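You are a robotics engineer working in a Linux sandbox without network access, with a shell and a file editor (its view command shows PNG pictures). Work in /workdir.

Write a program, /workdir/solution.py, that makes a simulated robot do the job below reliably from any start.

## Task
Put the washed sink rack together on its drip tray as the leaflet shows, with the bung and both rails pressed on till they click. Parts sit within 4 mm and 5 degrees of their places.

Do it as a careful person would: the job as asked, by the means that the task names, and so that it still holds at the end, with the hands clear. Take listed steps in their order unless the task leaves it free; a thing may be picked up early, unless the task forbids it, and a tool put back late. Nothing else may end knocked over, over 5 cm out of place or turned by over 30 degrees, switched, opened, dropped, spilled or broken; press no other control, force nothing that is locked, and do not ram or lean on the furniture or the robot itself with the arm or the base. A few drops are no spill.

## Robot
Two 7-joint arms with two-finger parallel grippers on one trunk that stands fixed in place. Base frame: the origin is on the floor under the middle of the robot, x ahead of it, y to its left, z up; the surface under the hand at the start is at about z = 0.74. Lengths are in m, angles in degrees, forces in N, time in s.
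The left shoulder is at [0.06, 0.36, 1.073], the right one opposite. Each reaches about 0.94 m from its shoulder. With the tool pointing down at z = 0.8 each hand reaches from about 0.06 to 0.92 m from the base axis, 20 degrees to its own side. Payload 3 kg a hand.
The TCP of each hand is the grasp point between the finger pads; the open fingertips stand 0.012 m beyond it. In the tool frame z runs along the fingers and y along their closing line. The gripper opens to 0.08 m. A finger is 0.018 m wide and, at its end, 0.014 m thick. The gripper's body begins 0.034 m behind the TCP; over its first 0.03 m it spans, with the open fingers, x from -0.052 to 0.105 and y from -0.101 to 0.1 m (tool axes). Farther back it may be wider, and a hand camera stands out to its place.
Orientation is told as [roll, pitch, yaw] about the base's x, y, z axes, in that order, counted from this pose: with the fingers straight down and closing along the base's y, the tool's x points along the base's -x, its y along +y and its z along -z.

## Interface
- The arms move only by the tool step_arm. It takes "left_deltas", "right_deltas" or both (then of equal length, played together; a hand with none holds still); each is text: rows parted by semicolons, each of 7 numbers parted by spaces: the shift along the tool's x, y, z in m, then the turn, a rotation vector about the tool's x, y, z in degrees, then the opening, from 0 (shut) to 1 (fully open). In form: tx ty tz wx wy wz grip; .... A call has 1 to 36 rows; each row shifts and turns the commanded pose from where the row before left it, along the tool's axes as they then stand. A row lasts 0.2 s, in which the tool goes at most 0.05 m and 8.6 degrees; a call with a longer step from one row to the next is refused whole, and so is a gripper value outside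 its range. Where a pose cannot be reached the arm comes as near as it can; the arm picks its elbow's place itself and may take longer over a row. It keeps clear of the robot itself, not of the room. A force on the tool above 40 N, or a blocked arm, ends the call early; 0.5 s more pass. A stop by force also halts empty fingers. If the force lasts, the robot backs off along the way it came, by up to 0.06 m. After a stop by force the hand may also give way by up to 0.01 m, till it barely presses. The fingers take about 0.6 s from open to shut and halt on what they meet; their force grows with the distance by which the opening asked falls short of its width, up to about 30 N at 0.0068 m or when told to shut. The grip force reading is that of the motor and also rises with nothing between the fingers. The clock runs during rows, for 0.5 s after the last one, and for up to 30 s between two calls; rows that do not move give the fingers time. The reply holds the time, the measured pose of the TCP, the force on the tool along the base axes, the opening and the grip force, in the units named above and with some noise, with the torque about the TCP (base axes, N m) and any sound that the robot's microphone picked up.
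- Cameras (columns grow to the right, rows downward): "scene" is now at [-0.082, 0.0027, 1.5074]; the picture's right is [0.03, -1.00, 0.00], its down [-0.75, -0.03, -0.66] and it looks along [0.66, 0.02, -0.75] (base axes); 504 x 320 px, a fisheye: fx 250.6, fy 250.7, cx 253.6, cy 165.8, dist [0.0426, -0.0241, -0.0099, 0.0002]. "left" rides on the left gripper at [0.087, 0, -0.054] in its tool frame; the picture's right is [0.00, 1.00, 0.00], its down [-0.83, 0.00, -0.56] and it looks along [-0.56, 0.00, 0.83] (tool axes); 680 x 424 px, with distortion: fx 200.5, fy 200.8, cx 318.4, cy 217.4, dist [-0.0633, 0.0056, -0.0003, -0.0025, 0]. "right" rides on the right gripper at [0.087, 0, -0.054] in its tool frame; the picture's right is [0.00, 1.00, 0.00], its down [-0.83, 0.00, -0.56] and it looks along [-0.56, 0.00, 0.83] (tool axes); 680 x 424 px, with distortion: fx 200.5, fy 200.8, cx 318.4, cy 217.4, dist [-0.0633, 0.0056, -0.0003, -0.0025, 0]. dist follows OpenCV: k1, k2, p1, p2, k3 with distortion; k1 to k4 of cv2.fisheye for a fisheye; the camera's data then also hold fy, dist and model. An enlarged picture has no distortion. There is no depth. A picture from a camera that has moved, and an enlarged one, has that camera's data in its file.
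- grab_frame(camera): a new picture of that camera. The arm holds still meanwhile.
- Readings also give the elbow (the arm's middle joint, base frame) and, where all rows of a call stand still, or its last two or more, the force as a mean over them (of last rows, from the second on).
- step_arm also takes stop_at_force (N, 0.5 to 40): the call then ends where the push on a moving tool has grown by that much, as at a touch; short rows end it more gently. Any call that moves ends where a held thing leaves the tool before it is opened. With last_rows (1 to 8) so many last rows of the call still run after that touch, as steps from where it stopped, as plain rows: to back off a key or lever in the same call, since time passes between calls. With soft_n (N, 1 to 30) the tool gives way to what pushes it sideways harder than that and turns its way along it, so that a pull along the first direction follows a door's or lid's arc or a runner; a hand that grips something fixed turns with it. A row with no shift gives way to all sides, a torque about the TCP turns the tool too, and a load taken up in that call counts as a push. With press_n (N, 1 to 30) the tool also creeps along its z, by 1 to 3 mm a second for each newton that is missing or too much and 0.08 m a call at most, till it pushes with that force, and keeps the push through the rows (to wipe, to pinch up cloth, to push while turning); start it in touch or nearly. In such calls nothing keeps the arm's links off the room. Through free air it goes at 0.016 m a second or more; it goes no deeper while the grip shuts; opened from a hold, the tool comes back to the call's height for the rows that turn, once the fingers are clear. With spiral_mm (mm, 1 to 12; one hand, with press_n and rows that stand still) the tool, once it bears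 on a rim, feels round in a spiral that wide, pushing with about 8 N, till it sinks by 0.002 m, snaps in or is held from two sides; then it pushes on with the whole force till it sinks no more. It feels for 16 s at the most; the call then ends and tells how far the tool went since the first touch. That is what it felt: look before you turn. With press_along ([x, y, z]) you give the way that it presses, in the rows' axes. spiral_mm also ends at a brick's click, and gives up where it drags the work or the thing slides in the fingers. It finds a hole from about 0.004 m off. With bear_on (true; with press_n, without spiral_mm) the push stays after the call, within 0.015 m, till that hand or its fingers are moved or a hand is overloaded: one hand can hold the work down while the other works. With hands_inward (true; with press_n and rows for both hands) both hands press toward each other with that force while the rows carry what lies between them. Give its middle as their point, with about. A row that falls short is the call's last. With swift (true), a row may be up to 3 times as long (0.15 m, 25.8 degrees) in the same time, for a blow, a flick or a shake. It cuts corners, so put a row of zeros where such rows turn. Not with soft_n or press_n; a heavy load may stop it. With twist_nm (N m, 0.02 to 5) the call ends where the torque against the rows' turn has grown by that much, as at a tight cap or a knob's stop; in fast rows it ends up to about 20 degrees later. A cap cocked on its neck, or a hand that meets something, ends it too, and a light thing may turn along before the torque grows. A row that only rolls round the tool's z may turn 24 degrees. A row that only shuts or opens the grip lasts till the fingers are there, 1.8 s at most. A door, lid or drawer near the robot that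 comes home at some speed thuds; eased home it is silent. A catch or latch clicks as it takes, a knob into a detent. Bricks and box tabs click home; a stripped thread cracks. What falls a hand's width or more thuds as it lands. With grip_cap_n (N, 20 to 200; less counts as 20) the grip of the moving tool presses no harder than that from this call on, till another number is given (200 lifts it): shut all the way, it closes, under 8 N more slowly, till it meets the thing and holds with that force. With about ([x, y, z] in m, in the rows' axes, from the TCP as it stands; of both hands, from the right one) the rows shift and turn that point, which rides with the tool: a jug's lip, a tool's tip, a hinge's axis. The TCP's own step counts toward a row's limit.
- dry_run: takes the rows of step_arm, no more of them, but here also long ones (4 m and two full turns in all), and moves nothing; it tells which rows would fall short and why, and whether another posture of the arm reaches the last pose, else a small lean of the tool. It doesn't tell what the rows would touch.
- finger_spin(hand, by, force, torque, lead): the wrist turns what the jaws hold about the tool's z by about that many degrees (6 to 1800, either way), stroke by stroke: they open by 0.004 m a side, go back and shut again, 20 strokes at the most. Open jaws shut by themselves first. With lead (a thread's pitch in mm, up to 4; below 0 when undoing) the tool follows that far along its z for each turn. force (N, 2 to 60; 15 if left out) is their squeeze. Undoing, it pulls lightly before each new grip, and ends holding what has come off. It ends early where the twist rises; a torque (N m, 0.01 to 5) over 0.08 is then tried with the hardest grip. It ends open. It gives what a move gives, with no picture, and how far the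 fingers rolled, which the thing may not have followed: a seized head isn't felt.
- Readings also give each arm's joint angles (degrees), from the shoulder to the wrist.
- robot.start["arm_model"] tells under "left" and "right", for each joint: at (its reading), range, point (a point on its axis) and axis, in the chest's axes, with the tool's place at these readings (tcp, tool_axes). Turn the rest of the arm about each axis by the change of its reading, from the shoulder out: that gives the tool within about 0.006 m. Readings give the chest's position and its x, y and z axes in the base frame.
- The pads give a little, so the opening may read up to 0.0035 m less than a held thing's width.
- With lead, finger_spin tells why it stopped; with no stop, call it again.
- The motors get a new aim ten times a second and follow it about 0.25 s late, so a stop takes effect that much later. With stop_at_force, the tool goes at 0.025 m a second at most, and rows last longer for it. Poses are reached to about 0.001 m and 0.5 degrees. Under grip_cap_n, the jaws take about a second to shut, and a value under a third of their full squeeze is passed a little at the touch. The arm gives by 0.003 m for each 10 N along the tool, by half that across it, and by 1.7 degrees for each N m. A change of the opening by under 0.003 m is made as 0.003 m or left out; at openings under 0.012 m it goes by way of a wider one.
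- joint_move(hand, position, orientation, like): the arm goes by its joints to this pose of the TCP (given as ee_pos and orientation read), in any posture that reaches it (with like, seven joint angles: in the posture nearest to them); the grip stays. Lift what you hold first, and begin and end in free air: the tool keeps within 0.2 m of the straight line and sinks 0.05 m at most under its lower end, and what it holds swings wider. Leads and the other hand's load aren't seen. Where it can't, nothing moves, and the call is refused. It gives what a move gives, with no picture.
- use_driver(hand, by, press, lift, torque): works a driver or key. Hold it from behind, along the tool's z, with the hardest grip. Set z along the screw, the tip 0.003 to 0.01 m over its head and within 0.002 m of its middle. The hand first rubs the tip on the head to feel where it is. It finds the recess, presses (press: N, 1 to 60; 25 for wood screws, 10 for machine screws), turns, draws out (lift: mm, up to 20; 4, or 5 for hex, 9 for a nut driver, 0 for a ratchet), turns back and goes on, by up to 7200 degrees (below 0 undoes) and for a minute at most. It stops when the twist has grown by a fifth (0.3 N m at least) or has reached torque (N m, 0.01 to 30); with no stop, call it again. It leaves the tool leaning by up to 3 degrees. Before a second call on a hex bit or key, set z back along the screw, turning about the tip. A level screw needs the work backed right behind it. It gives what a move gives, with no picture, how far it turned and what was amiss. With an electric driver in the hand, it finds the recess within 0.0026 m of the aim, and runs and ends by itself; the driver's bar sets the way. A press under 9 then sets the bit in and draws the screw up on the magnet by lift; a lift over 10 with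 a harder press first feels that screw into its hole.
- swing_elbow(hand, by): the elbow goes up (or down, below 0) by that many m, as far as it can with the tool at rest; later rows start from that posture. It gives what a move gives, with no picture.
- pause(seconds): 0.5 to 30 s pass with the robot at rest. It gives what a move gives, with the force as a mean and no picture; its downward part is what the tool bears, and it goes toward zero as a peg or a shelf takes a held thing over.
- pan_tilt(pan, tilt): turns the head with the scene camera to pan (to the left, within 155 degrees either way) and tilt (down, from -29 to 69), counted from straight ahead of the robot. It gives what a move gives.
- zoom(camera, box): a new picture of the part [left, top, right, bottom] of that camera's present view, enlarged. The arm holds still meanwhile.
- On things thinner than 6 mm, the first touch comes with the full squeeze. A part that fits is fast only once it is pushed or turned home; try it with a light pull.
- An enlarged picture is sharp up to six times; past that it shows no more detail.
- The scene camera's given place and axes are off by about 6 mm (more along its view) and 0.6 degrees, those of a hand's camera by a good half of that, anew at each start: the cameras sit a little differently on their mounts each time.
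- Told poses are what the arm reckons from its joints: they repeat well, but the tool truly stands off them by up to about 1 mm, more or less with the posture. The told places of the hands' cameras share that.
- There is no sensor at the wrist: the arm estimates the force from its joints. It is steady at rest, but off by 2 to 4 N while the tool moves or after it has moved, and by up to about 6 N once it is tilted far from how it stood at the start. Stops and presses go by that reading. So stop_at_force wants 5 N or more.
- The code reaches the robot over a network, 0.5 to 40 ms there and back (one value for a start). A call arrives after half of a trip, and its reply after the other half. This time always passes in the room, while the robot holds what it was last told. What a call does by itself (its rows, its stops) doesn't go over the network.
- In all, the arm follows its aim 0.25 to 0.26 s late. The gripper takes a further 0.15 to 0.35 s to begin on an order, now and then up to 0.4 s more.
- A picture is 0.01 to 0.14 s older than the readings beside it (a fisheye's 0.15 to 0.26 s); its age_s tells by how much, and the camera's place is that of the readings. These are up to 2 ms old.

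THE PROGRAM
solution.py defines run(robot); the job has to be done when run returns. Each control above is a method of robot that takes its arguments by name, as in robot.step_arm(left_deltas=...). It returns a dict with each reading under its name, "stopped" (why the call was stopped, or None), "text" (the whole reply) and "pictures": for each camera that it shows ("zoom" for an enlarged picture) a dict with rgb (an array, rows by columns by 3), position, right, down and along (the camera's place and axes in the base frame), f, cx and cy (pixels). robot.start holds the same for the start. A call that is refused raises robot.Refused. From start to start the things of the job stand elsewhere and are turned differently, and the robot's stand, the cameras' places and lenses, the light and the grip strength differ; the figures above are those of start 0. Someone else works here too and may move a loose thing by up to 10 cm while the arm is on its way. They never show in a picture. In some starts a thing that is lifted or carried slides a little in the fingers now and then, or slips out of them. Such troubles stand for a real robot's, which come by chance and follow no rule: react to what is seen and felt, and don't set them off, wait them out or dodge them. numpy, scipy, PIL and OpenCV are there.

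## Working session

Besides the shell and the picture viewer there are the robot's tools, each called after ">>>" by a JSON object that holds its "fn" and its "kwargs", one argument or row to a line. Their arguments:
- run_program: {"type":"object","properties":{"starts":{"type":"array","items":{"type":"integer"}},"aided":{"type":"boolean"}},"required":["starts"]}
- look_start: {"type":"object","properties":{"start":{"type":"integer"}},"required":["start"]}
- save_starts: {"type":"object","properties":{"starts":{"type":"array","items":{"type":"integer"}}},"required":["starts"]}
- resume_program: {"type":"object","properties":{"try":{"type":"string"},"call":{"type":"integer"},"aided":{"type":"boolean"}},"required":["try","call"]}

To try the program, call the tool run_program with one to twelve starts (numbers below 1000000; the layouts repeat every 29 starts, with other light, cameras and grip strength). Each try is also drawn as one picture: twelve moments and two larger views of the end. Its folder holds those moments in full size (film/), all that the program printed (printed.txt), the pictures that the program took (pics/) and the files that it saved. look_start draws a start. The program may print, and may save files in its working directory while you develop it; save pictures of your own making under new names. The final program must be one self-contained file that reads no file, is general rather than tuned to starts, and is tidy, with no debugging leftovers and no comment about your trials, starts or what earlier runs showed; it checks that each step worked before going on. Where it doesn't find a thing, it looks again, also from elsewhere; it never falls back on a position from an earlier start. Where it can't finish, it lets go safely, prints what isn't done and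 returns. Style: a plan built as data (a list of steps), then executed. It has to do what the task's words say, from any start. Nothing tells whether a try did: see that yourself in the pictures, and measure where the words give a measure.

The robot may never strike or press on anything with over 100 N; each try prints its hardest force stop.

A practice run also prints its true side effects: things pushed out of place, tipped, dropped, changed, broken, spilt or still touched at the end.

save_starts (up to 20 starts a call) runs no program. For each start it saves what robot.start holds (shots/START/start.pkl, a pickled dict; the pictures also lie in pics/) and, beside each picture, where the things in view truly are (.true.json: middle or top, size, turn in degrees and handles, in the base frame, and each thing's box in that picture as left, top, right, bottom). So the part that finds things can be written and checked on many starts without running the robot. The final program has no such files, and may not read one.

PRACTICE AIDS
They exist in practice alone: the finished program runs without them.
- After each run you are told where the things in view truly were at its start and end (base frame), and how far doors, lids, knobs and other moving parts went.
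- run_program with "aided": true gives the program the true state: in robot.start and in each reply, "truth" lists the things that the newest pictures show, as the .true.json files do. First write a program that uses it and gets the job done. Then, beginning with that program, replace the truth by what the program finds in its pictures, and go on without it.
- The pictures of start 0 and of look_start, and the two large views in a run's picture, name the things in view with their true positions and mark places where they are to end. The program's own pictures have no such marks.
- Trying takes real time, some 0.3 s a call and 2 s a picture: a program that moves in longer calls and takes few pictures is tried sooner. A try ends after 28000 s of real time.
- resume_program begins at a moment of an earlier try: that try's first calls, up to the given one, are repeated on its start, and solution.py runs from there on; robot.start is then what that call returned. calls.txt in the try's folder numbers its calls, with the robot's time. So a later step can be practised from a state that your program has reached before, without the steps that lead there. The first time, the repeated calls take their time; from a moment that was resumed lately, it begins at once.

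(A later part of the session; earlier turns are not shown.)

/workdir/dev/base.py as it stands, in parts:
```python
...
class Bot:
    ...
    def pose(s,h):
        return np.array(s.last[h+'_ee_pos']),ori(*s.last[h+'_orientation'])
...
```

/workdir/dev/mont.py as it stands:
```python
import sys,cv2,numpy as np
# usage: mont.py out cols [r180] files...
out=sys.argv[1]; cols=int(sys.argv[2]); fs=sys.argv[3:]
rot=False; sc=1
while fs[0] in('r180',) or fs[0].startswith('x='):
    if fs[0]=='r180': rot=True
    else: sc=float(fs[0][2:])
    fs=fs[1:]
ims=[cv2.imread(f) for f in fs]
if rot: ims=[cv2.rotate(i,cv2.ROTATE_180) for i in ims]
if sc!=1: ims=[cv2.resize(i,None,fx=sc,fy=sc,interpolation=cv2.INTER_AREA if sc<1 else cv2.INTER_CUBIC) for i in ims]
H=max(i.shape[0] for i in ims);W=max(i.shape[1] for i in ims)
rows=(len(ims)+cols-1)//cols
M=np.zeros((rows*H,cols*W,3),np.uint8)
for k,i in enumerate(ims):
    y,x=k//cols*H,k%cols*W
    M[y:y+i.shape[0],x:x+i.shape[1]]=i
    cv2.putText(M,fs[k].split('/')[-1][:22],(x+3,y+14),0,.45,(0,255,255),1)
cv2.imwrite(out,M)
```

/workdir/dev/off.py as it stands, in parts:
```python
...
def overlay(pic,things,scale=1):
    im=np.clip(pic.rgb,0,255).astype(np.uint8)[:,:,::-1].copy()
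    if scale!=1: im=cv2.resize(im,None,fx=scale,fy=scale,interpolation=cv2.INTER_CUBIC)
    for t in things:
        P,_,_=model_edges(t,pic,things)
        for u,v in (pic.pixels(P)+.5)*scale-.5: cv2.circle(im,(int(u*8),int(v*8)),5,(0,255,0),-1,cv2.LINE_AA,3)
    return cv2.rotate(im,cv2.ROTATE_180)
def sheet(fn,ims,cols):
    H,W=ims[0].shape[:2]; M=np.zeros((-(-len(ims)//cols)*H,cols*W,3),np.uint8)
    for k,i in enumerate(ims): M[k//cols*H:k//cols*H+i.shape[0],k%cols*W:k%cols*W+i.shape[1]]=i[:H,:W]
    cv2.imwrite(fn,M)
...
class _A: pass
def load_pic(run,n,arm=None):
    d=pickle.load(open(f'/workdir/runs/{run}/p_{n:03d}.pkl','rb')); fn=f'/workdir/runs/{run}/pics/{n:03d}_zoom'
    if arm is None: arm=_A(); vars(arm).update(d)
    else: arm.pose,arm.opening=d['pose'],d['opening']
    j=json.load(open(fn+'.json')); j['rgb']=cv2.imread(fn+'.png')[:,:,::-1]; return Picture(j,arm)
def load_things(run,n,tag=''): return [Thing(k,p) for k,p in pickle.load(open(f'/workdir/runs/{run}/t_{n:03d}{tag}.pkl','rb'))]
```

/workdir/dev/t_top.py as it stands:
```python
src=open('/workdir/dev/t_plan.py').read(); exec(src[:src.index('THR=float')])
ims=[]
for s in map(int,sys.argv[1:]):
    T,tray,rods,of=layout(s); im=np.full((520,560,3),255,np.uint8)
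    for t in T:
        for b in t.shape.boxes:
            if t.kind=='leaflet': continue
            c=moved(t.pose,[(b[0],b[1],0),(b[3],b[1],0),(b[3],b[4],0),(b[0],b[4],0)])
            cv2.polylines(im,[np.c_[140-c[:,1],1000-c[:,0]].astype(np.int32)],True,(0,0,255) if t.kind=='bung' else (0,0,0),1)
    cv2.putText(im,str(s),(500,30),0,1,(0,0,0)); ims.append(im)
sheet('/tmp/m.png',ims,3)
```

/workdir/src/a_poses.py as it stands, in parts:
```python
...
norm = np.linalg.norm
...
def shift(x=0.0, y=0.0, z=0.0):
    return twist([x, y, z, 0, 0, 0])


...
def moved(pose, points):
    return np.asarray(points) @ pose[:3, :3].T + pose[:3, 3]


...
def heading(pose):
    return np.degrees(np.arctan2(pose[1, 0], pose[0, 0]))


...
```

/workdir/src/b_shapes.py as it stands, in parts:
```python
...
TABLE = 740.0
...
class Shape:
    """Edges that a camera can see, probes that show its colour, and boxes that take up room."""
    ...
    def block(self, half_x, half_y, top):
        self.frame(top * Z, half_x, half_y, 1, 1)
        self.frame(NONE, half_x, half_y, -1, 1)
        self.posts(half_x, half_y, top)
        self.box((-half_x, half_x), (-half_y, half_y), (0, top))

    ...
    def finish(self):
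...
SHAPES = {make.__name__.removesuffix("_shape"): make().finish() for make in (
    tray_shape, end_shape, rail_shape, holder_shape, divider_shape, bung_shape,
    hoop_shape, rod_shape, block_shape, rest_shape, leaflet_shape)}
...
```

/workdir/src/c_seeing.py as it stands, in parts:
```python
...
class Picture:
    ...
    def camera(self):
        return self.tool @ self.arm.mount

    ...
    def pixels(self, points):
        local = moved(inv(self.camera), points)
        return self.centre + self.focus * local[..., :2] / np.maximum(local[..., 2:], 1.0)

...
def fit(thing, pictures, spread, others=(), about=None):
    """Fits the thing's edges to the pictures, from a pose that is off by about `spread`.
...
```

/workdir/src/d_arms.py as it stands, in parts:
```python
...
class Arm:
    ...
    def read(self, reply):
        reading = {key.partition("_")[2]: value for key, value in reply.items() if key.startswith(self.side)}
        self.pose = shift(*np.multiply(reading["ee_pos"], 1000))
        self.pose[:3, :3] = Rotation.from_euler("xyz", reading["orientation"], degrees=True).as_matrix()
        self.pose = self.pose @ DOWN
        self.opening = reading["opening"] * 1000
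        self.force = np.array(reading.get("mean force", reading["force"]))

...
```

```bash
cd /workdir; cut -c1-170 runs/017_start10/printed.txt | head -130; grep -n "snap" runs/017_start10/replies.txt | cut -c1-60; sed -n '/^180 /,/^181 /p' runs/017_start10/replies.txt | head -3 | cut -c1-1200
```

```text
76 rod 1 left 0.8 [-30.   0.   4.] [-107.6    0.    -0.     0. ] [-89.9   0.  -16.    0. ]
79 before take rod [ 1.   0.5 -0.2 -0.   0.   0.3] 0.63 171
82 gripped 8.9 [ 0.1  0.2 -0.2 -0.1 -0.   0.1] [0.5 0.2 0.7]
85 in hand [ 0.3  0.5 -0.7 -0.   0.1  0.1] 0.84 93
85 base [-0.9  0.9 -0.1 -0.  -0.   0.1] 0.85 74
86 above [ 0.2  4.1 13.1  0.  -0.1  0. ] [ 1.  -0.3  0.3]
87 down [ 0.3  0.4  0.7  0.1 -0.1  0. ] [-1.1 -0.8  3.7] False [-0.4  0.9 -2.6 -0.1 -0.1 -0. ]
90 after [ 0.1  0.3  1.2  0.1 -0.3  0.2] 0.83 150
90 rod 2 left 1.7 [-30.   0.   4.] [-107.6    0.    -0.     0. ] [-89.9   0.1 -40.    0. ]
92 before take rod [ 1.5  1.3 -0.3 -0.   0.   0. ] 0.64 172
95 gripped 8.9 [ 0.   0.3  1.1 -0.2 -0.2  0.3] [0.6 0.2 1.3]
98 in hand [ 0.5  0.6 -1.  -0.   0.4  0.3] 0.83 93
98 base [-0.1  0.4  0.1 -0.  -0.   0.2] 0.87 87
99 above [ 0.4  7.8 10.2  0.1  0.   0.1] [-1.  -0.3 -0.3]
100 down [0.3 0.5 1.  0.3 0.  0.1] [0.4 0.  4.5] False [-0.3  1.7 -2.5 -0.3  0.  -0.1]
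103 after [ 0.1  3.2  2.6  0.3  0.1 -0.5] 0.73 132
103 rod 3 left 1.6 [-30.   0.   4.] [-107.6    0.    -0.     0. ] [-89.7   0.2 -40.    0. ]
105 before take rod [ 1.3  2.4 -0.3  0.   0.  -0.1] 0.64 172
108 gripped 8.9 [-0.9 -0.5  1.7 -0.  -0.   0.2] [ 0.7 -0.5  1.4]
111 in hand [ 0.3  0.5 -0.8 -0.   0.1  0.1] 0.83 92
111 base [ 1.   0.2 -0.3 -0.   0.   0.1] 0.9 103
112 above [ 0.4  6.7 10.1  0.2 -0.2 -0.2] [ 0.3 -1.1 -0.6]
113 down [ 0.7 -0.3  1.9  0.4 -0.3 -0.1] [-0.1 -0.4  5.5] False [-0.7  1.1 -3.3 -0.4 -0.3  0.1]
117 after [ 0.9 -1.6  1.7  0.4 -0.3  0.1] 0.79 153
117 rod 4 left 2.2 [-30.   0.   6.] [-107.6    0.    -0.     0. ] [-89.6   0.2 -32.    0. ]
119 before take rod [ 1.5  2.1 -0.2  0.   0.  -0.1] 0.69 172
123 gripped 8.9 [ 0.6  0.4 -0.3  0.3  0.   0.3] [1.5 0.9 1.5]
126 in hand [ 0.7  0.6 -0.9 -0.1  0.2  0.1] 0.75 94
126 base [ 2.8 -0.4 -0.4  0.   0.   0.2] 0.85 126
127 above [-0.4  6.8 11.7 -0.1  0.1 -0.4] [-0.5 -0.1 -0.5]
128 down [ 0.5  0.3  1.3  0.2 -0.2 -0.1] [-1.  -1.8  2. ] False [-0.5  1.4 -2.9 -0.2 -0.2  0.1]
131 after [ 0.5  0.   1.2  0.2 -0.2 -0. ] 0.72 144
131 rod 5 left 1.7 [-30.   0.   4.] [-107.6    0.    -0.     0. ] [-89.4   0.4 -40.1   0. ]
133 before take rod [ 1.5  2.6 -0.4  0.   0.  -0.4] 0.72 172
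136 gripped 8.9 [-0.   0.5 -0.1  0.  -0.1  0.3] [1.4 0.3 2.3]
139 in hand [ 0.2  0.5 -0.7 -0.   0.2  0.2] 0.76 94
139 base [-0.   0.8  0.3 -0.   0.   0.1] 0.9 171
140 above [-0.6  8.3 10.3 -0.1 -0.1 -0.5] [-1.1 -1.8 -0.2]
141 down [ 0.2  0.1  1.2  0.1 -0.3 -0.3] [-0.2  0.6  5. ] False [-0.2  1.6 -2.6 -0.1 -0.3  0.3]
144 after [ 0.6  0.2  1.2  0.1 -0.3 -0.1] 0.75 138
144 rod 6 left 1.6 [-30.   0.   4.] [-107.6    0.    -0.     0. ] [-89.4   0.5 -40.1   0. ]
146 before take rod [ 1.8  3.8 -0.   0.   0.  -0.5] 0.75 185
149 gripped 8.9 [ 0.   0.2  0.2 -0.   0.1  0.4] [0.3 0.3 2. ]
152 in hand [-0.3  0.5 -0.7 -0.   0.4  0.3] 0.8 94
152 base [-0.2 -0.1 -0.1  0.   0.  -0. ] 0.92 184
153 above [-0.6  7.8 10.4 -0.3  0.1  0. ] [-0.8 -1.9 -0.2]
154 down [-0.1  0.1  1.3 -0.1 -0.2  0.1] [-1.6  0.   5.4] False [ 0.1  1.3 -2.7  0.1 -0.2 -0.1]
157 after [-0.1 -0.5  1.1 -0.1 -0.2  0.1] 0.66 131
157 rod 7 left 1.3 [30. -0.  4.] [72.4  0.  -0.   0. ] [-89.4   0.4 -40.1   0. ]
159 before take rod [ 0.7  3.2 -0.   0.  -0.  -1.1] 0.68 171
162 gripped 8.9 [ 0.1  0.3  1.1 -0.1 -0.1  0. ] [ 0.4 -0.3  1.8]
166 in hand [-0.1  0.4 -0.6 -0.   0.   0.1] 0.84 93
166 base [ 0.6 -0.5 -0.3  0.   0.  -0.1] 0.86 185
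167 above [ 0.4 -9.1 10.6 -0.   0.1 -0.1] [-1.4 -0.9 -1.9]
168 down [-0.  -0.4  1.1 -0.2  0.1 -0.1] [-2.4 -1.1  5.2] False [-0.   1.7 -2.6 -0.2 -0.1  0.1]
171 after [ 0.1 -0.2  1.1 -0.2  0.1 -0.1] 0.79 134
171 left rail left 1.2 [ 0. -0. 16.] [-91.8   0.    0.   -0. ] [ 0.6  0.  -0.1  0. ]
173 before take rail [-0.4 -0.2 -0.3 -0.  -0.   0.2] 0.93 228
176 gripped 23.2 [ 0.2 -1.1  0.1  0.3  0.1  0.3] [ 0.5 -0.1  0.6]
179 in hand [ 0.   0.4  0.2 -0.   0.   0.1] 0.91 151
179 base [ 0.1 -1.5 -0.2  0.   0.  -0.1] 0.81 108
180 above [ 0.3 -0.  12.2  0.  -0.2 -0.2] [0.7 0.7 1.7]
181 down [-0.3 -0.1  1.2  0.   0.1 -0.2] [ 0.5 -1.7  7.1] False [-0.3  0.1 -3.2  0.  -0.1  0.2]
182 pressed [-1.2  0.4  0.2  0.1  0.4 -0.2] [2.3 0.2 3.1] ['heard: snap', 'stopped in row 17 (left hand): the force on the tool changed by as muc']
185 after [-0.5  0.2  0.3  0.2  0.1 -0.2] 0.93 228
185 right rail left 1.8 [-20.  -0.  16.] [-84.9  -0.   -0.    0. ] [-180.2   -0.    -0.     0. ]
187 before take rail [-0.6 -0.7 -0.2  0.  -0.   0.1] 0.95 228
190 gripped 23.4 [ 0.7 -1.5  1.1  0.1  0.1  0.1] [ 0.7 -0.2  1. ]
194 in hand [ 0.4  0.3 -0.2 -0.   0.3  0.1] 0.87 111
194 base [-1.  -0.3 -0.3  0.  -0.   0.4] 0.77 115
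195 above [ 0.2  0.1 12.5 -0.1  0.3  0.1] [1.6 0.5 2. ]
196 down [ 0.8 -0.1  1.4 -0.1 -0.   0.1] [-0.2  0.9  6.1] False [ 0.8  0.1 -3.4 -0.1  0.  -0.1]
197 pressed [ 1.6 -0.5  0.1 -0.3 -0.3  0.2] [2.  0.7 3.4] ['heard: snap', 'stopped in row 19 (left hand): the force on the tool changed by as muc']
200 after [ 0.8 -0.5 -0.2 -0.2 -0.2  0.3] 0.94 203
204 before take hoop [-0.1  0.7 -0.  -0.  -0.  -0. ] 0.84 128
207 gripped 5.3 [ 0.5  0.9  1.1 -0.4  0.  -0.1] [ 0.8 -1.2 -0.6]
211 in hand [ 0.1 -0.3 -0.2  0.1  0.3 -0.5] 0.82 72
211 base [ 0.4 -0.6  0.5  0.  -0.   0.2] 0.78 109
212 above [ 1.4  0.1 12.6 -0.2 -0.1  0. ] [ 0.4 -1.2  0.8]
213 down [ 0.5  0.1 -2.3 -0.2 -0.1  0.1] [ 0.1 -0.4 -0.3] False [-0.3  0.3  0.4  0.1 -0.1 -0.2]
216 after [ 0.5 -0.1 -2.3 -0.2 -0.1 -0.2] 0.89 98
216 left hoop left 0.4 [-0.  0. 68.] [ 0.3  0.  -0.   0. ] [ 0.5  0.  -0.1  0. ]
219 before take hoop [-0.3  0.8 -0.   0.   0.   0.3] 0.82 130
222 gripped 5.1 [0.4 0.2 1.1 0.  0.  0.1] [-0.5 -0.3  2.3]
225 in hand [-0.1  0.  -0.1  0.2 -0.3  0. ] 0.73 73
225 base [-1.1  0.4  0.2 -0.  -0.  -0.1] 0.91 74
226 above [-0.6 -0.3 11.4  0.2  0.4  0. ] [ 0.8 -0.2  1.9]
227 down [-0.5 -0.5  0.7  0.3  0.2  0. ] [ 0.6 -0.3  1.7] True [ 0.3 -0.8 -0.  -0.3  0.2 -0. ]
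230 after [-0.6 -0.2  0.5  0.4  0.2  0.2] 0.71 107
230 right hoop right 2.9 [-11.2   0.   67.7] [  9.9   4.1 -23.6   0. ] [  0.3   0.1 -24.    0. ]
233 before take hoop [ 0.1  0.8  0.  -0.   0.  -0.3] 0.88 130
236 gripped 5.3 [ 0.4 -1.1 -0.3 -0.   0.3  0.6] [-0.3 -1.6  0.3]
240 in hand [-0.1  0.4 -0.  -0.4 -0.1  0.3] 0.77 71
240 base [ 0.2  0.3 -0.  -0.   0.   0. ] 0.85 120
241 above [ 0.2 -0.  13.   0.2 -0.  -0. ] [-0.3 -0.2  0.1]
242 down [ 0.5  0.3 -2.3  0.2 -0.  -0. ] [-0.2 -0.9  0.5] False [-0.3  0.1  0.5 -0.2 -0.   0.1]
245 after [ 0.5  0.5 -2.2  0.2 -0.  -0. ] 0.89 94
245 holder right 1.4 [-33.5   0.   83. ] [106.6   7.7   2.3  -0. ] [90.1  8.  -0.   0. ]
247 before take holder [ 0.4 -0.3  0.4  0.   0.  -0. ] 0.73 244
250 gripped 2.7 [ 0.3 -0.3  0.9  0.1  0.1 -0. ] [-0.4  0.6 -0.3]
253 in hand [-0.4 -0.1 -0.7  0.2 -0.7  0. ] 0.8 167
253 base [-0.3 -1.6 -0.6  0.  -0.   0.3] 0.73 159
254 above [ 0.2 -0.2 13.3  0.2  0.  -0.1] [-0.6  1.   0.2]
255 down [ 1.   1.1  0.8  0.5 -0.1  0.1] [-4.   1.2  4.6] False [-0.7 -0.9 -2.7  0.1 -0.5 -0.1]
258 after [ 0.7  1.   0.2  0.5 -0.1 -0.3] 0.8 165
258 divider right 1.7 [-10.4   0.  103. ] [-21.3   2.9   7.5  -0. ] [180.3   0.1  -8.1   0. ]
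260 before take divider [-1.  -0.2  0.2 -0.  -0.  -0.2] 0.67 152
264 gripped 3.2 [ 0.1 -0.3 -0.5 -0.3 -0.2  0.1] [-0.2  0.1  0.1]
268 in hand [-0.3 -0.  -0.7  0.1  0.5  0.1] 0.64 166
268 base [ 0.6 -0.4  0.   0.   0.   0. ] 0.66 76
269 above [ 1.2  0.2 89.4  0.1 -0.1 -0.5] [-0.7 -0.5  0.8]
270 down [ 0.6 -0.5  1.2  0.1 -0.1 -0.5] [-4.  -0.7  6. ] False [ 0.8  0.6 -3.1  0.   0.1  0.5]
273 after [-0.2 -0.3  5.6 -0.1 -1.4 -0.8] 0.7 122
273 real 438
212:   t: 434.1 left_ee_pos: [0.7731, 0.25, 0.8102] left_ori
242:   t: 467.6 left_ee_pos: [0.7555, 0.0189, 0.8089] left_o
180 step_arm {'left_deltas': '12 rows'}
   t: 427.2 left_ee_pos: [0.7718, 0.2504, 0.8222] left_orientation: [-0.3, 0.2, 0.1] left_force: [0.8, 0.7, 1.7] left_mean force: [0.74, 0.66, 1.69] left_moment: [-0.03, 0.13, 0.19] left_opening: 0.0232 left_grip_force: 31.4 left_joint angles: [7.4, 48.2, 1.6, 83.4, -1.3, 48.6, 9.4] left_elbow: [0.3482, 0.3199, 1.2219] right_ee_pos: [0.4807, -0.4697, 1.019] right_orientation: [0.2, 0.1, 0.1] right_force: [-0.8, 0.1, -0.6] right_mean force: [-0.83, 0.08, -0.59] right_moment: [0.09, -0.17, 0.1] right_opening: 0.0279 right_grip_force: 0.1 right_joint angles: [-40.7, -17.1, 25.5, 143.7, 9.5, 52.3, -22.0] right_elbow: [0.0661, -0.3192, 1.3971] left joints allow a turn about the tool's z of: [240.0, -130.0] chest position: [-0.0001, 0.0001, 1.073] chest axes: [[1.0, 0.0, 0.0], [0.0, 1.0, 0.0], [0.0, 0.0, 1.0]] head pan, tilt: [14.6, 60.5]
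181 step_arm {'left_deltas': '12 rows', 'stop_at_force': 8}
```

```bash
cd /workdir; python3 dev/t_top.py 0 7 8 12 14 17 && echo ok
```

```text
ok
```

View /tmp/m.png

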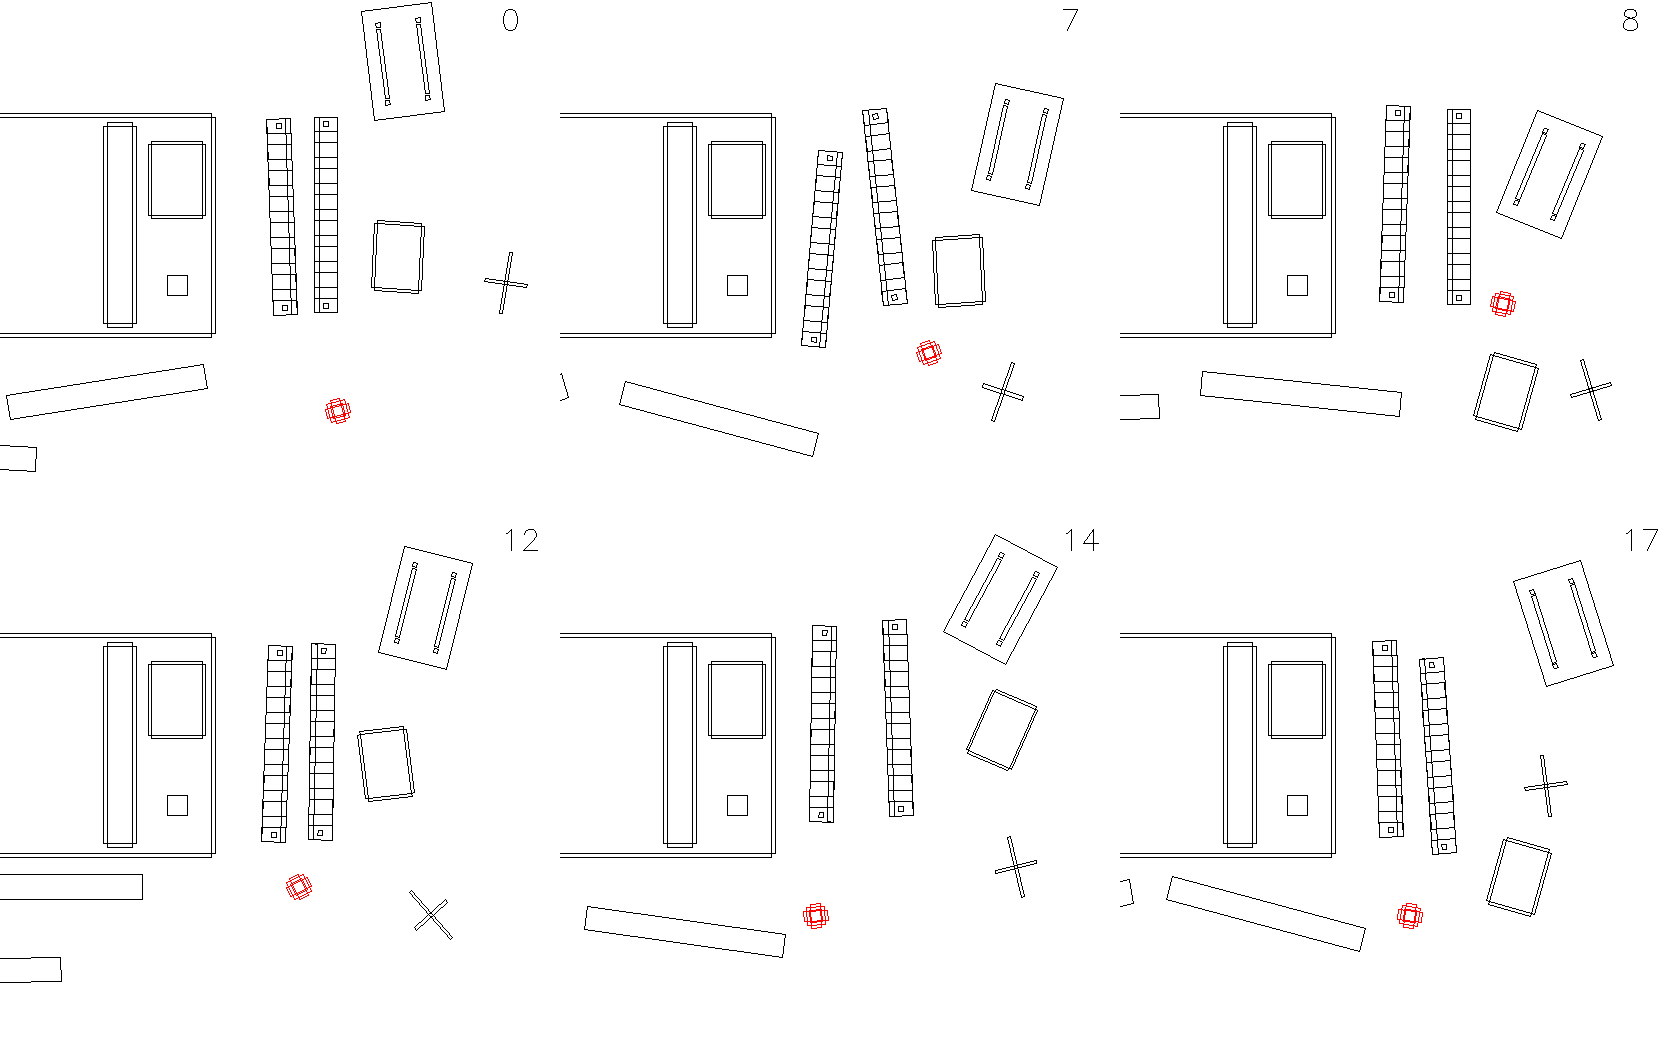

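```bash
cd /workdir; cat > /tmp/a.py <<'E'
exec(open('/workdir/dev/off.py').read())
run='017_start10'
for n in (85,90,98,103,111,117,126,131,139,152,166,171,179,185,194,200,211,216,225,240,253,258):
    pic=load_pic(run,n); T=load_things(run,n); tray=T[0]; tray.pose=shift(775.5,100,TABLE)
    f=fit(tray,[pic],np.array([2.5,2.5,0.5,0,0,0.6]),T)
    print(n,pic.arm.side,f.pose[:3,3],round(heading(f.pose),2),round(f.support,2),f.count)
E
python3 /tmp/a.py; cat dev/t_lines.py
```

```text
exec(open('/workdir/dev/off.py').read())
def line_report(obs,reach):
    # obs: list of (thing,picture,others)
    G={}
    for t,p,others in obs:
        P,al,ac=model_edges(t,p,others)
        if not len(P): continue
        off,w,px=edge_offers(p,P,al,ac,reach)
        L=moved(inv(t.pose),P); A=al@t.pose[:3,:3]; C=ac@t.pose[:3,:3]
        for l,a,c,o,ww,pp in zip(L,A,C,off,w,px):
            k=np.abs(a).argmax()
            if abs(a[k])<.9999 or np.abs(t.shape.points-l).sum(1).min()>1e-3: continue
            key=('xyz'[k],)+tuple(np.round(np.delete(l,k),2)); G.setdefault(key,[]).append((np.delete(c,k),o,ww,pp))
    for key,rows in sorted(G.items()):
        if len(rows)<25: continue
        C,o,w,px=map(np.array,zip(*rows)); g=np.arange(-reach,reach,.05); best=None
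        for dz in np.arange(-1.5,1.51,.1):
            pred=C[:,0][:,None]*g+C[:,1][:,None]*dz
            sc=(w[:,None,:]*np.exp(-.5*((o[:,None,:]-pred[...,None])/np.hypot(.2,.4*px)[:,None,None])**2)).max(2).mean(0)
            if best is None or sc.max()>best[0]: best=(sc.max(),g[sc.argmax()],dz)
            if abs(dz)<.01: s0=sc[np.abs(g).argmin()]
        print('%s %8.2f %7.2f n%5d  now %.2f best %.2f  move %5.2f %5.2f'%(*key,len(rows),s0,*best))
if __name__=='__main__':
  obs=[]
  for run in('012_start1','012_start2','012_start8'):
    s,arms,pics=survey_data(run); T=truth(s)
    for h in('left','right'):
        a=arms[h]; P=pics[h]; tray=Thing('tray',shift(776,100,TABLE)); tray.pose=calibrate(a,tray,P)
        for p in P:
            f=fit(tray,[p],np.array([.3,.3,.3,.05,.05,.05]),T)
            if f.count>600: obs.append((Thing('tray',f.pose),p,T))
  line_report(obs,1.5)Traceback (most recent call last):
  File "/tmp/a.py", line 4, in <module>
    pic=load_pic(run,n); T=load_things(run,n); tray=T[0]; tray.pose=shift(775.5,100,TABLE)
  File "<string>", line 35, in load_pic
FileNotFoundError: [Errno 2] No such file or directory: '/workdir/runs/017_start10/pics/085_zoom.json'
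```

```bash
cd /workdir; python3 dev/mont.py /tmp/m.png 2 runs/017_start10/o_260.jpg runs/017_start10/o_268.jpg runs/017_start10/o_211.jpg runs/017_start10/o_230.jpg; echo
```

```text
(no output)
```

View /tmp/m.png

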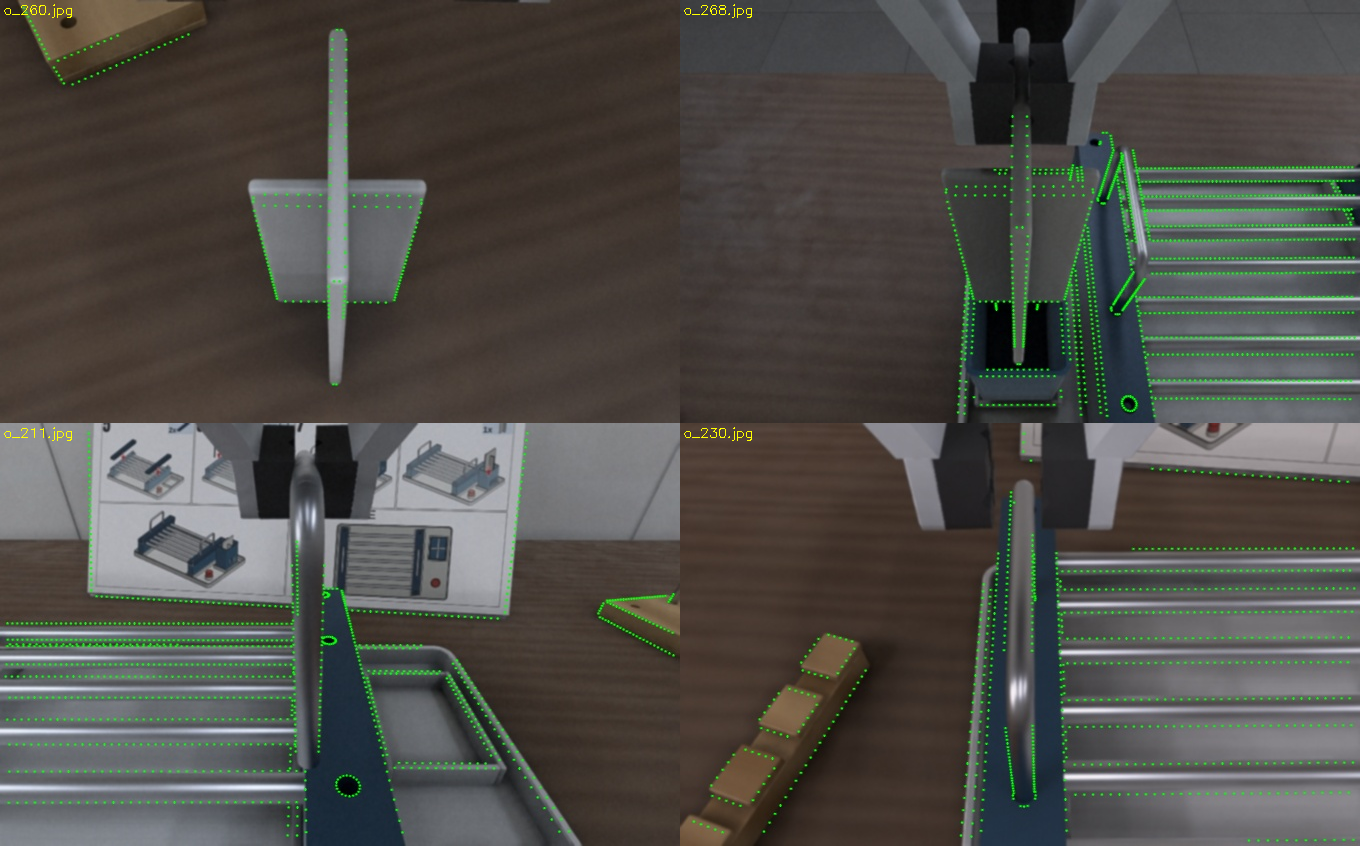

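```bash
cd /workdir; ls runs/017_start10/pics | grep zoom.png | head -5; ls runs/017_start10/pics | grep -v zoom | head -8;  ls runs/017_start10/pics | wc -l; du -sh runs; df -h /workdir | tail -1
python3 - <<'E'
import re
s=open('/workdir/dev/off.py').read()
s=s.replace("""fn=f'/workdir/runs/{run}/pics/{n:03d}_zoom'""","""fn=pic_name(run,n)""")
s=s.replace("def load_pic(","""def pic_name(run,n):
    ps=sorted(int(f[-7:-4]) for f in glob.glob(f'/workdir/runs/{run}/p_*.pkl')); zs=sorted(glob.glob(f'/workdir/runs/{run}/pics/*_zoom.png'))
    return zs[ps.index(n)][:-4]
def load_pic(""")
open('/workdir/dev/off.py','w').write(s)
E
python3 /tmp/a.py
```

```text
098_zoom.png
102_zoom.png
109_zoom.png
114_zoom.png
117_zoom.png
86
178M	runs
/dev/vda        252G  1.7G   80G   3% /
85 left [776.15 100.03 739.81] 0.21 0.23 207
90 left [770.48  98.51 740.12] 0.26 0.67 71
98 left [782.33 100.08 740.14] -0.3 0.29 240
103 left [767.93 100.17 739.63] 0.41 0.35 56
111 left [775.89 100.34 740.08] 0.11 0.37 222
117 left [775.5 100.  740. ] 0.0 0.0 0
126 left [778.53  99.83 739.85] -0.17 0.26 171
131 left [774.25 100.04 740.02] 0.42 0.82 46
139 left [778.06  99.31 739.92] -0.54 0.28 96
152 left [777.92 100.02 739.96] -0.09 0.16 84
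166 left [781.    99.64 739.98] -0.18 0.18 76
171 left [768.87  97.83 739.94] 0.89 0.25 71
179 left [776.25 100.32 740.02] -0.12 0.04 145
185 left [779.26 107.78 740.07] 0.06 0.41 182
194 left [776.97 102.81 739.9 ] 0.23 0.26 197
200 left [774.56  96.57 739.95] -0.33 0.28 287
211 right [778.03 100.94 740.08] 0.48 0.23 230
216 right [768.74  97.91 739.89] -1.07 0.38 193
225 left [775.48 102.68 739.98] 0.36 0.29 40
240 right [774.13  98.67 740.  ] -0.2 0.16 184
253 right [774.96 100.49 740.01] -0.21 0.24 100
258 right [776.96  96.57 739.53] 0.15 0.33 162
```

```bash
cd /workdir; ls runs/017_start10/pics | grep png | tr '\n' ' '; echo; ls runs/017_start10/p_* | sed 's/.*p_//;s/.pkl//' | tr '\n' ' '; echo;  ls runs/014_start10/pics | grep png | tr '\n' ' '; sed -n 74,84p runs/017_start10/calls.txt | cut -c1-150; cat runs/017_start10/pics/098_zoom.json
```

```text
098_zoom.png 102_zoom.png 109_zoom.png 114_zoom.png 117_zoom.png 123_zoom.png 129_zoom.png 131_zoom.png 138_zoom.png 145_zoom.png 147_zoom.png 155_zoom.png 161_zoom.png 163_zoom.png 170_zoom.png 175_zoom.png 177_zoom.png 184_zoom.png 189_zoom.png 192_zoom.png 199_zoom.png 205_zoom.png 207_zoom.png 214_zoom.png 220_zoom.png 223_zoom.png 230_zoom.png 237_zoom.png 241_zoom.png 249_zoom.png 254_zoom.png 258_zoom.png 264_zoom.png 269_zoom.png 273_zoom.png 280_zoom.png 285_zoom.png 287_zoom.png 294_zoom.png 299_zoom.png 301_zoom.png 310_zoom.png 315_zoom.png 
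079 085 090 092 098 103 105 111 117 119 126 131 133 139 144 146 152 157 159 166 171 173 179 185 187 194 200 204 211 216 219 225 230 233 240 245 247 253 258 260 268 273 
000_left.png 000_right.png 000_scene.png 004_zoom.png 006_zoom.png 009_zoom.png 011_zoom.png 014_zoom.png 016_zoom.png 020_zoom.png 023_zoom.png 025_zoom.png 028_zoom.png 031_zoom.png 038_zoom.png 046_zoom.png 052_zoom.png 059_zoom.png 066_zoom.png 069_zoom.png 083_zoom.png 090_zoom.png 096_zoom.png 74 201.1 s step_arm
75 203.2 s step_arm
76 203.2 s zoom
77 208.7 s step_arm
78 209.8 s step_arm
79 209.8 s zoom
80 211.6 s step_arm
81 213.5 s step_arm
82 215.0 s step_arm
83 217.2 s step_arm
84 222.9 s step_arm
{"position": [0.6931, 0.2505, 0.8621], "right": [-0.0108, 0.9999, -0.0069], "down": [0.8322, 0.0128, 0.5544], "along": [0.5544, 0.0003, -0.8323], "f": 223.6, "cx": 306.7, "cy": 241.3, "age_s": 0.039}
```

```bash
cd /workdir; sed -i 's/return zs\[ps.index(n)\]\[:-4\]/return zs[-len(ps):][ps.index(n)][:-4]/' dev/off.py; python3 /tmp/a.py
cat > /tmp/b.py <<'E'
exec(open('/workdir/dev/t_lines.py').read().split("if __name__")[0])
run='017_start10'
for h in (82,84,85,86,87,88,90):
    s=Shape("white"); s.block(31,1.6,104.5); s.block(1.6,21.1,h); SHAPES['divider']=s.finish(); out=[]
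    for n in (260,268,273):
        pic=load_pic(run,n); T=load_things(run,n); d=[t for t in T if t.kind=='divider'][0]
        f=fit(d,[pic],np.array([1,1,1,.5,.5,1]),T); out.append((round(f.support,2),round(f.pose[2,3],1)))
    print(h,out)
ims=[]
for n in (204,211,225,240):
    pic=load_pic(run,n); T=load_things(run,n); hs=[t for t in T if t.kind=='hoop']; d=min(hs,key=lambda t:norm(t.middle-pic.tool[:3,3]))
    tips=moved(d.pose,[(39,0,0),(-39,0,0)]); tip=tips[norm(tips-pic.camera[:3,3],axis=1).argmin()]; u,v=pic.pixels(tip).astype(int)
    im=cv2.rotate(overlay(pic,[d],4),cv2.ROTATE_180); im=cv2.copyMakeBorder(im,200,200,200,200,0)
    ims.append(cv2.rotate(np.clip(im[v*4:v*4+400,u*4:u*4+400]*1.6,0,255).astype(np.uint8),cv2.ROTATE_180))
sheet('/tmp/m.png',ims,4)
E
python3 /tmp/b.py
```

```text
85 left [776.91 100.18 740.09] 0.15 0.63 77
90 left [776.94  96.44 740.32] 0.17 0.65 90
98 left [775.5 100.  740. ] 0.0 0.0 0
103 left [776.17 100.01 740.03] -0.05 0.84 29
111 left [775.87 100.   740.02] -0.01 0.88 30
117 left [775.5 100.  740. ] 0.0 0.0 0
126 left [774.39  99.99 739.84] 0.32 0.79 106
131 left [774.17 100.32 740.06] 0.31 0.82 44
139 left [774.23  99.99 740.03] 0.32 0.84 39
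152 left [773.99  99.99 740.  ] 0.31 0.71 74
166 left [773.85  98.93 740.04] 0.52 0.78 68
171 left [773.56  99.72 739.92] 0.41 0.78 102
179 left [774.15  97.48 740.14] 0.12 0.59 46
185 left [774.41 100.48 740.16] 0.46 0.64 116
194 left [774.05  99.6  740.11] 0.39 0.85 185
200 left [774.8   99.29 740.02] 0.46 0.77 290
211 right [775.5   98.98 740.14] 0.13 0.81 182
216 right [775.27  99.18 739.96] 0.2 0.83 189
225 left [775.5  100.38 740.01] 0.46 0.66 53
240 right [775.31  99.32 740.1 ] 0.17 0.85 180
253 right [775.02  98.89 740.1 ] 0.43 0.75 159
258 right [774.87  98.82 740.17] 0.39 0.81 120
82 [(np.float64(0.66), np.float64(740.6)), (np.float64(0.7), np.float64(848.0)), (np.float64(0.7), np.float64(748.6))]
84 [(np.float64(0.73), np.float64(740.3)), (np.float64(0.74), np.float64(847.8)), (np.float64(0.78), np.float64(747.8))]
85 [(np.float64(0.75), np.float64(740.0)), (np.float64(0.76), np.float64(847.3)), (np.float64(0.8), np.float64(747.5))]
86 [(np.float64(0.75), np.float64(739.8)), (np.float64(0.72), np.float64(846.9)), (np.float64(0.77), np.float64(747.3))]
87 [(np.float64(0.73), np.float64(739.5)), (np.float64(0.76), np.float64(847.3)), (np.float64(0.85), np.float64(747.1))]
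88 [(np.float64(0.68), np.float64(739.2)), (np.float64(0.76), np.float64(847.5)), (np.float64(0.84), np.float64(746.9))]
90 [(np.float64(0.68), np.float64(740.1)), (np.float64(0.75), np.float64(847.4)), (np.float64(0.82), np.float64(746.3))]
```

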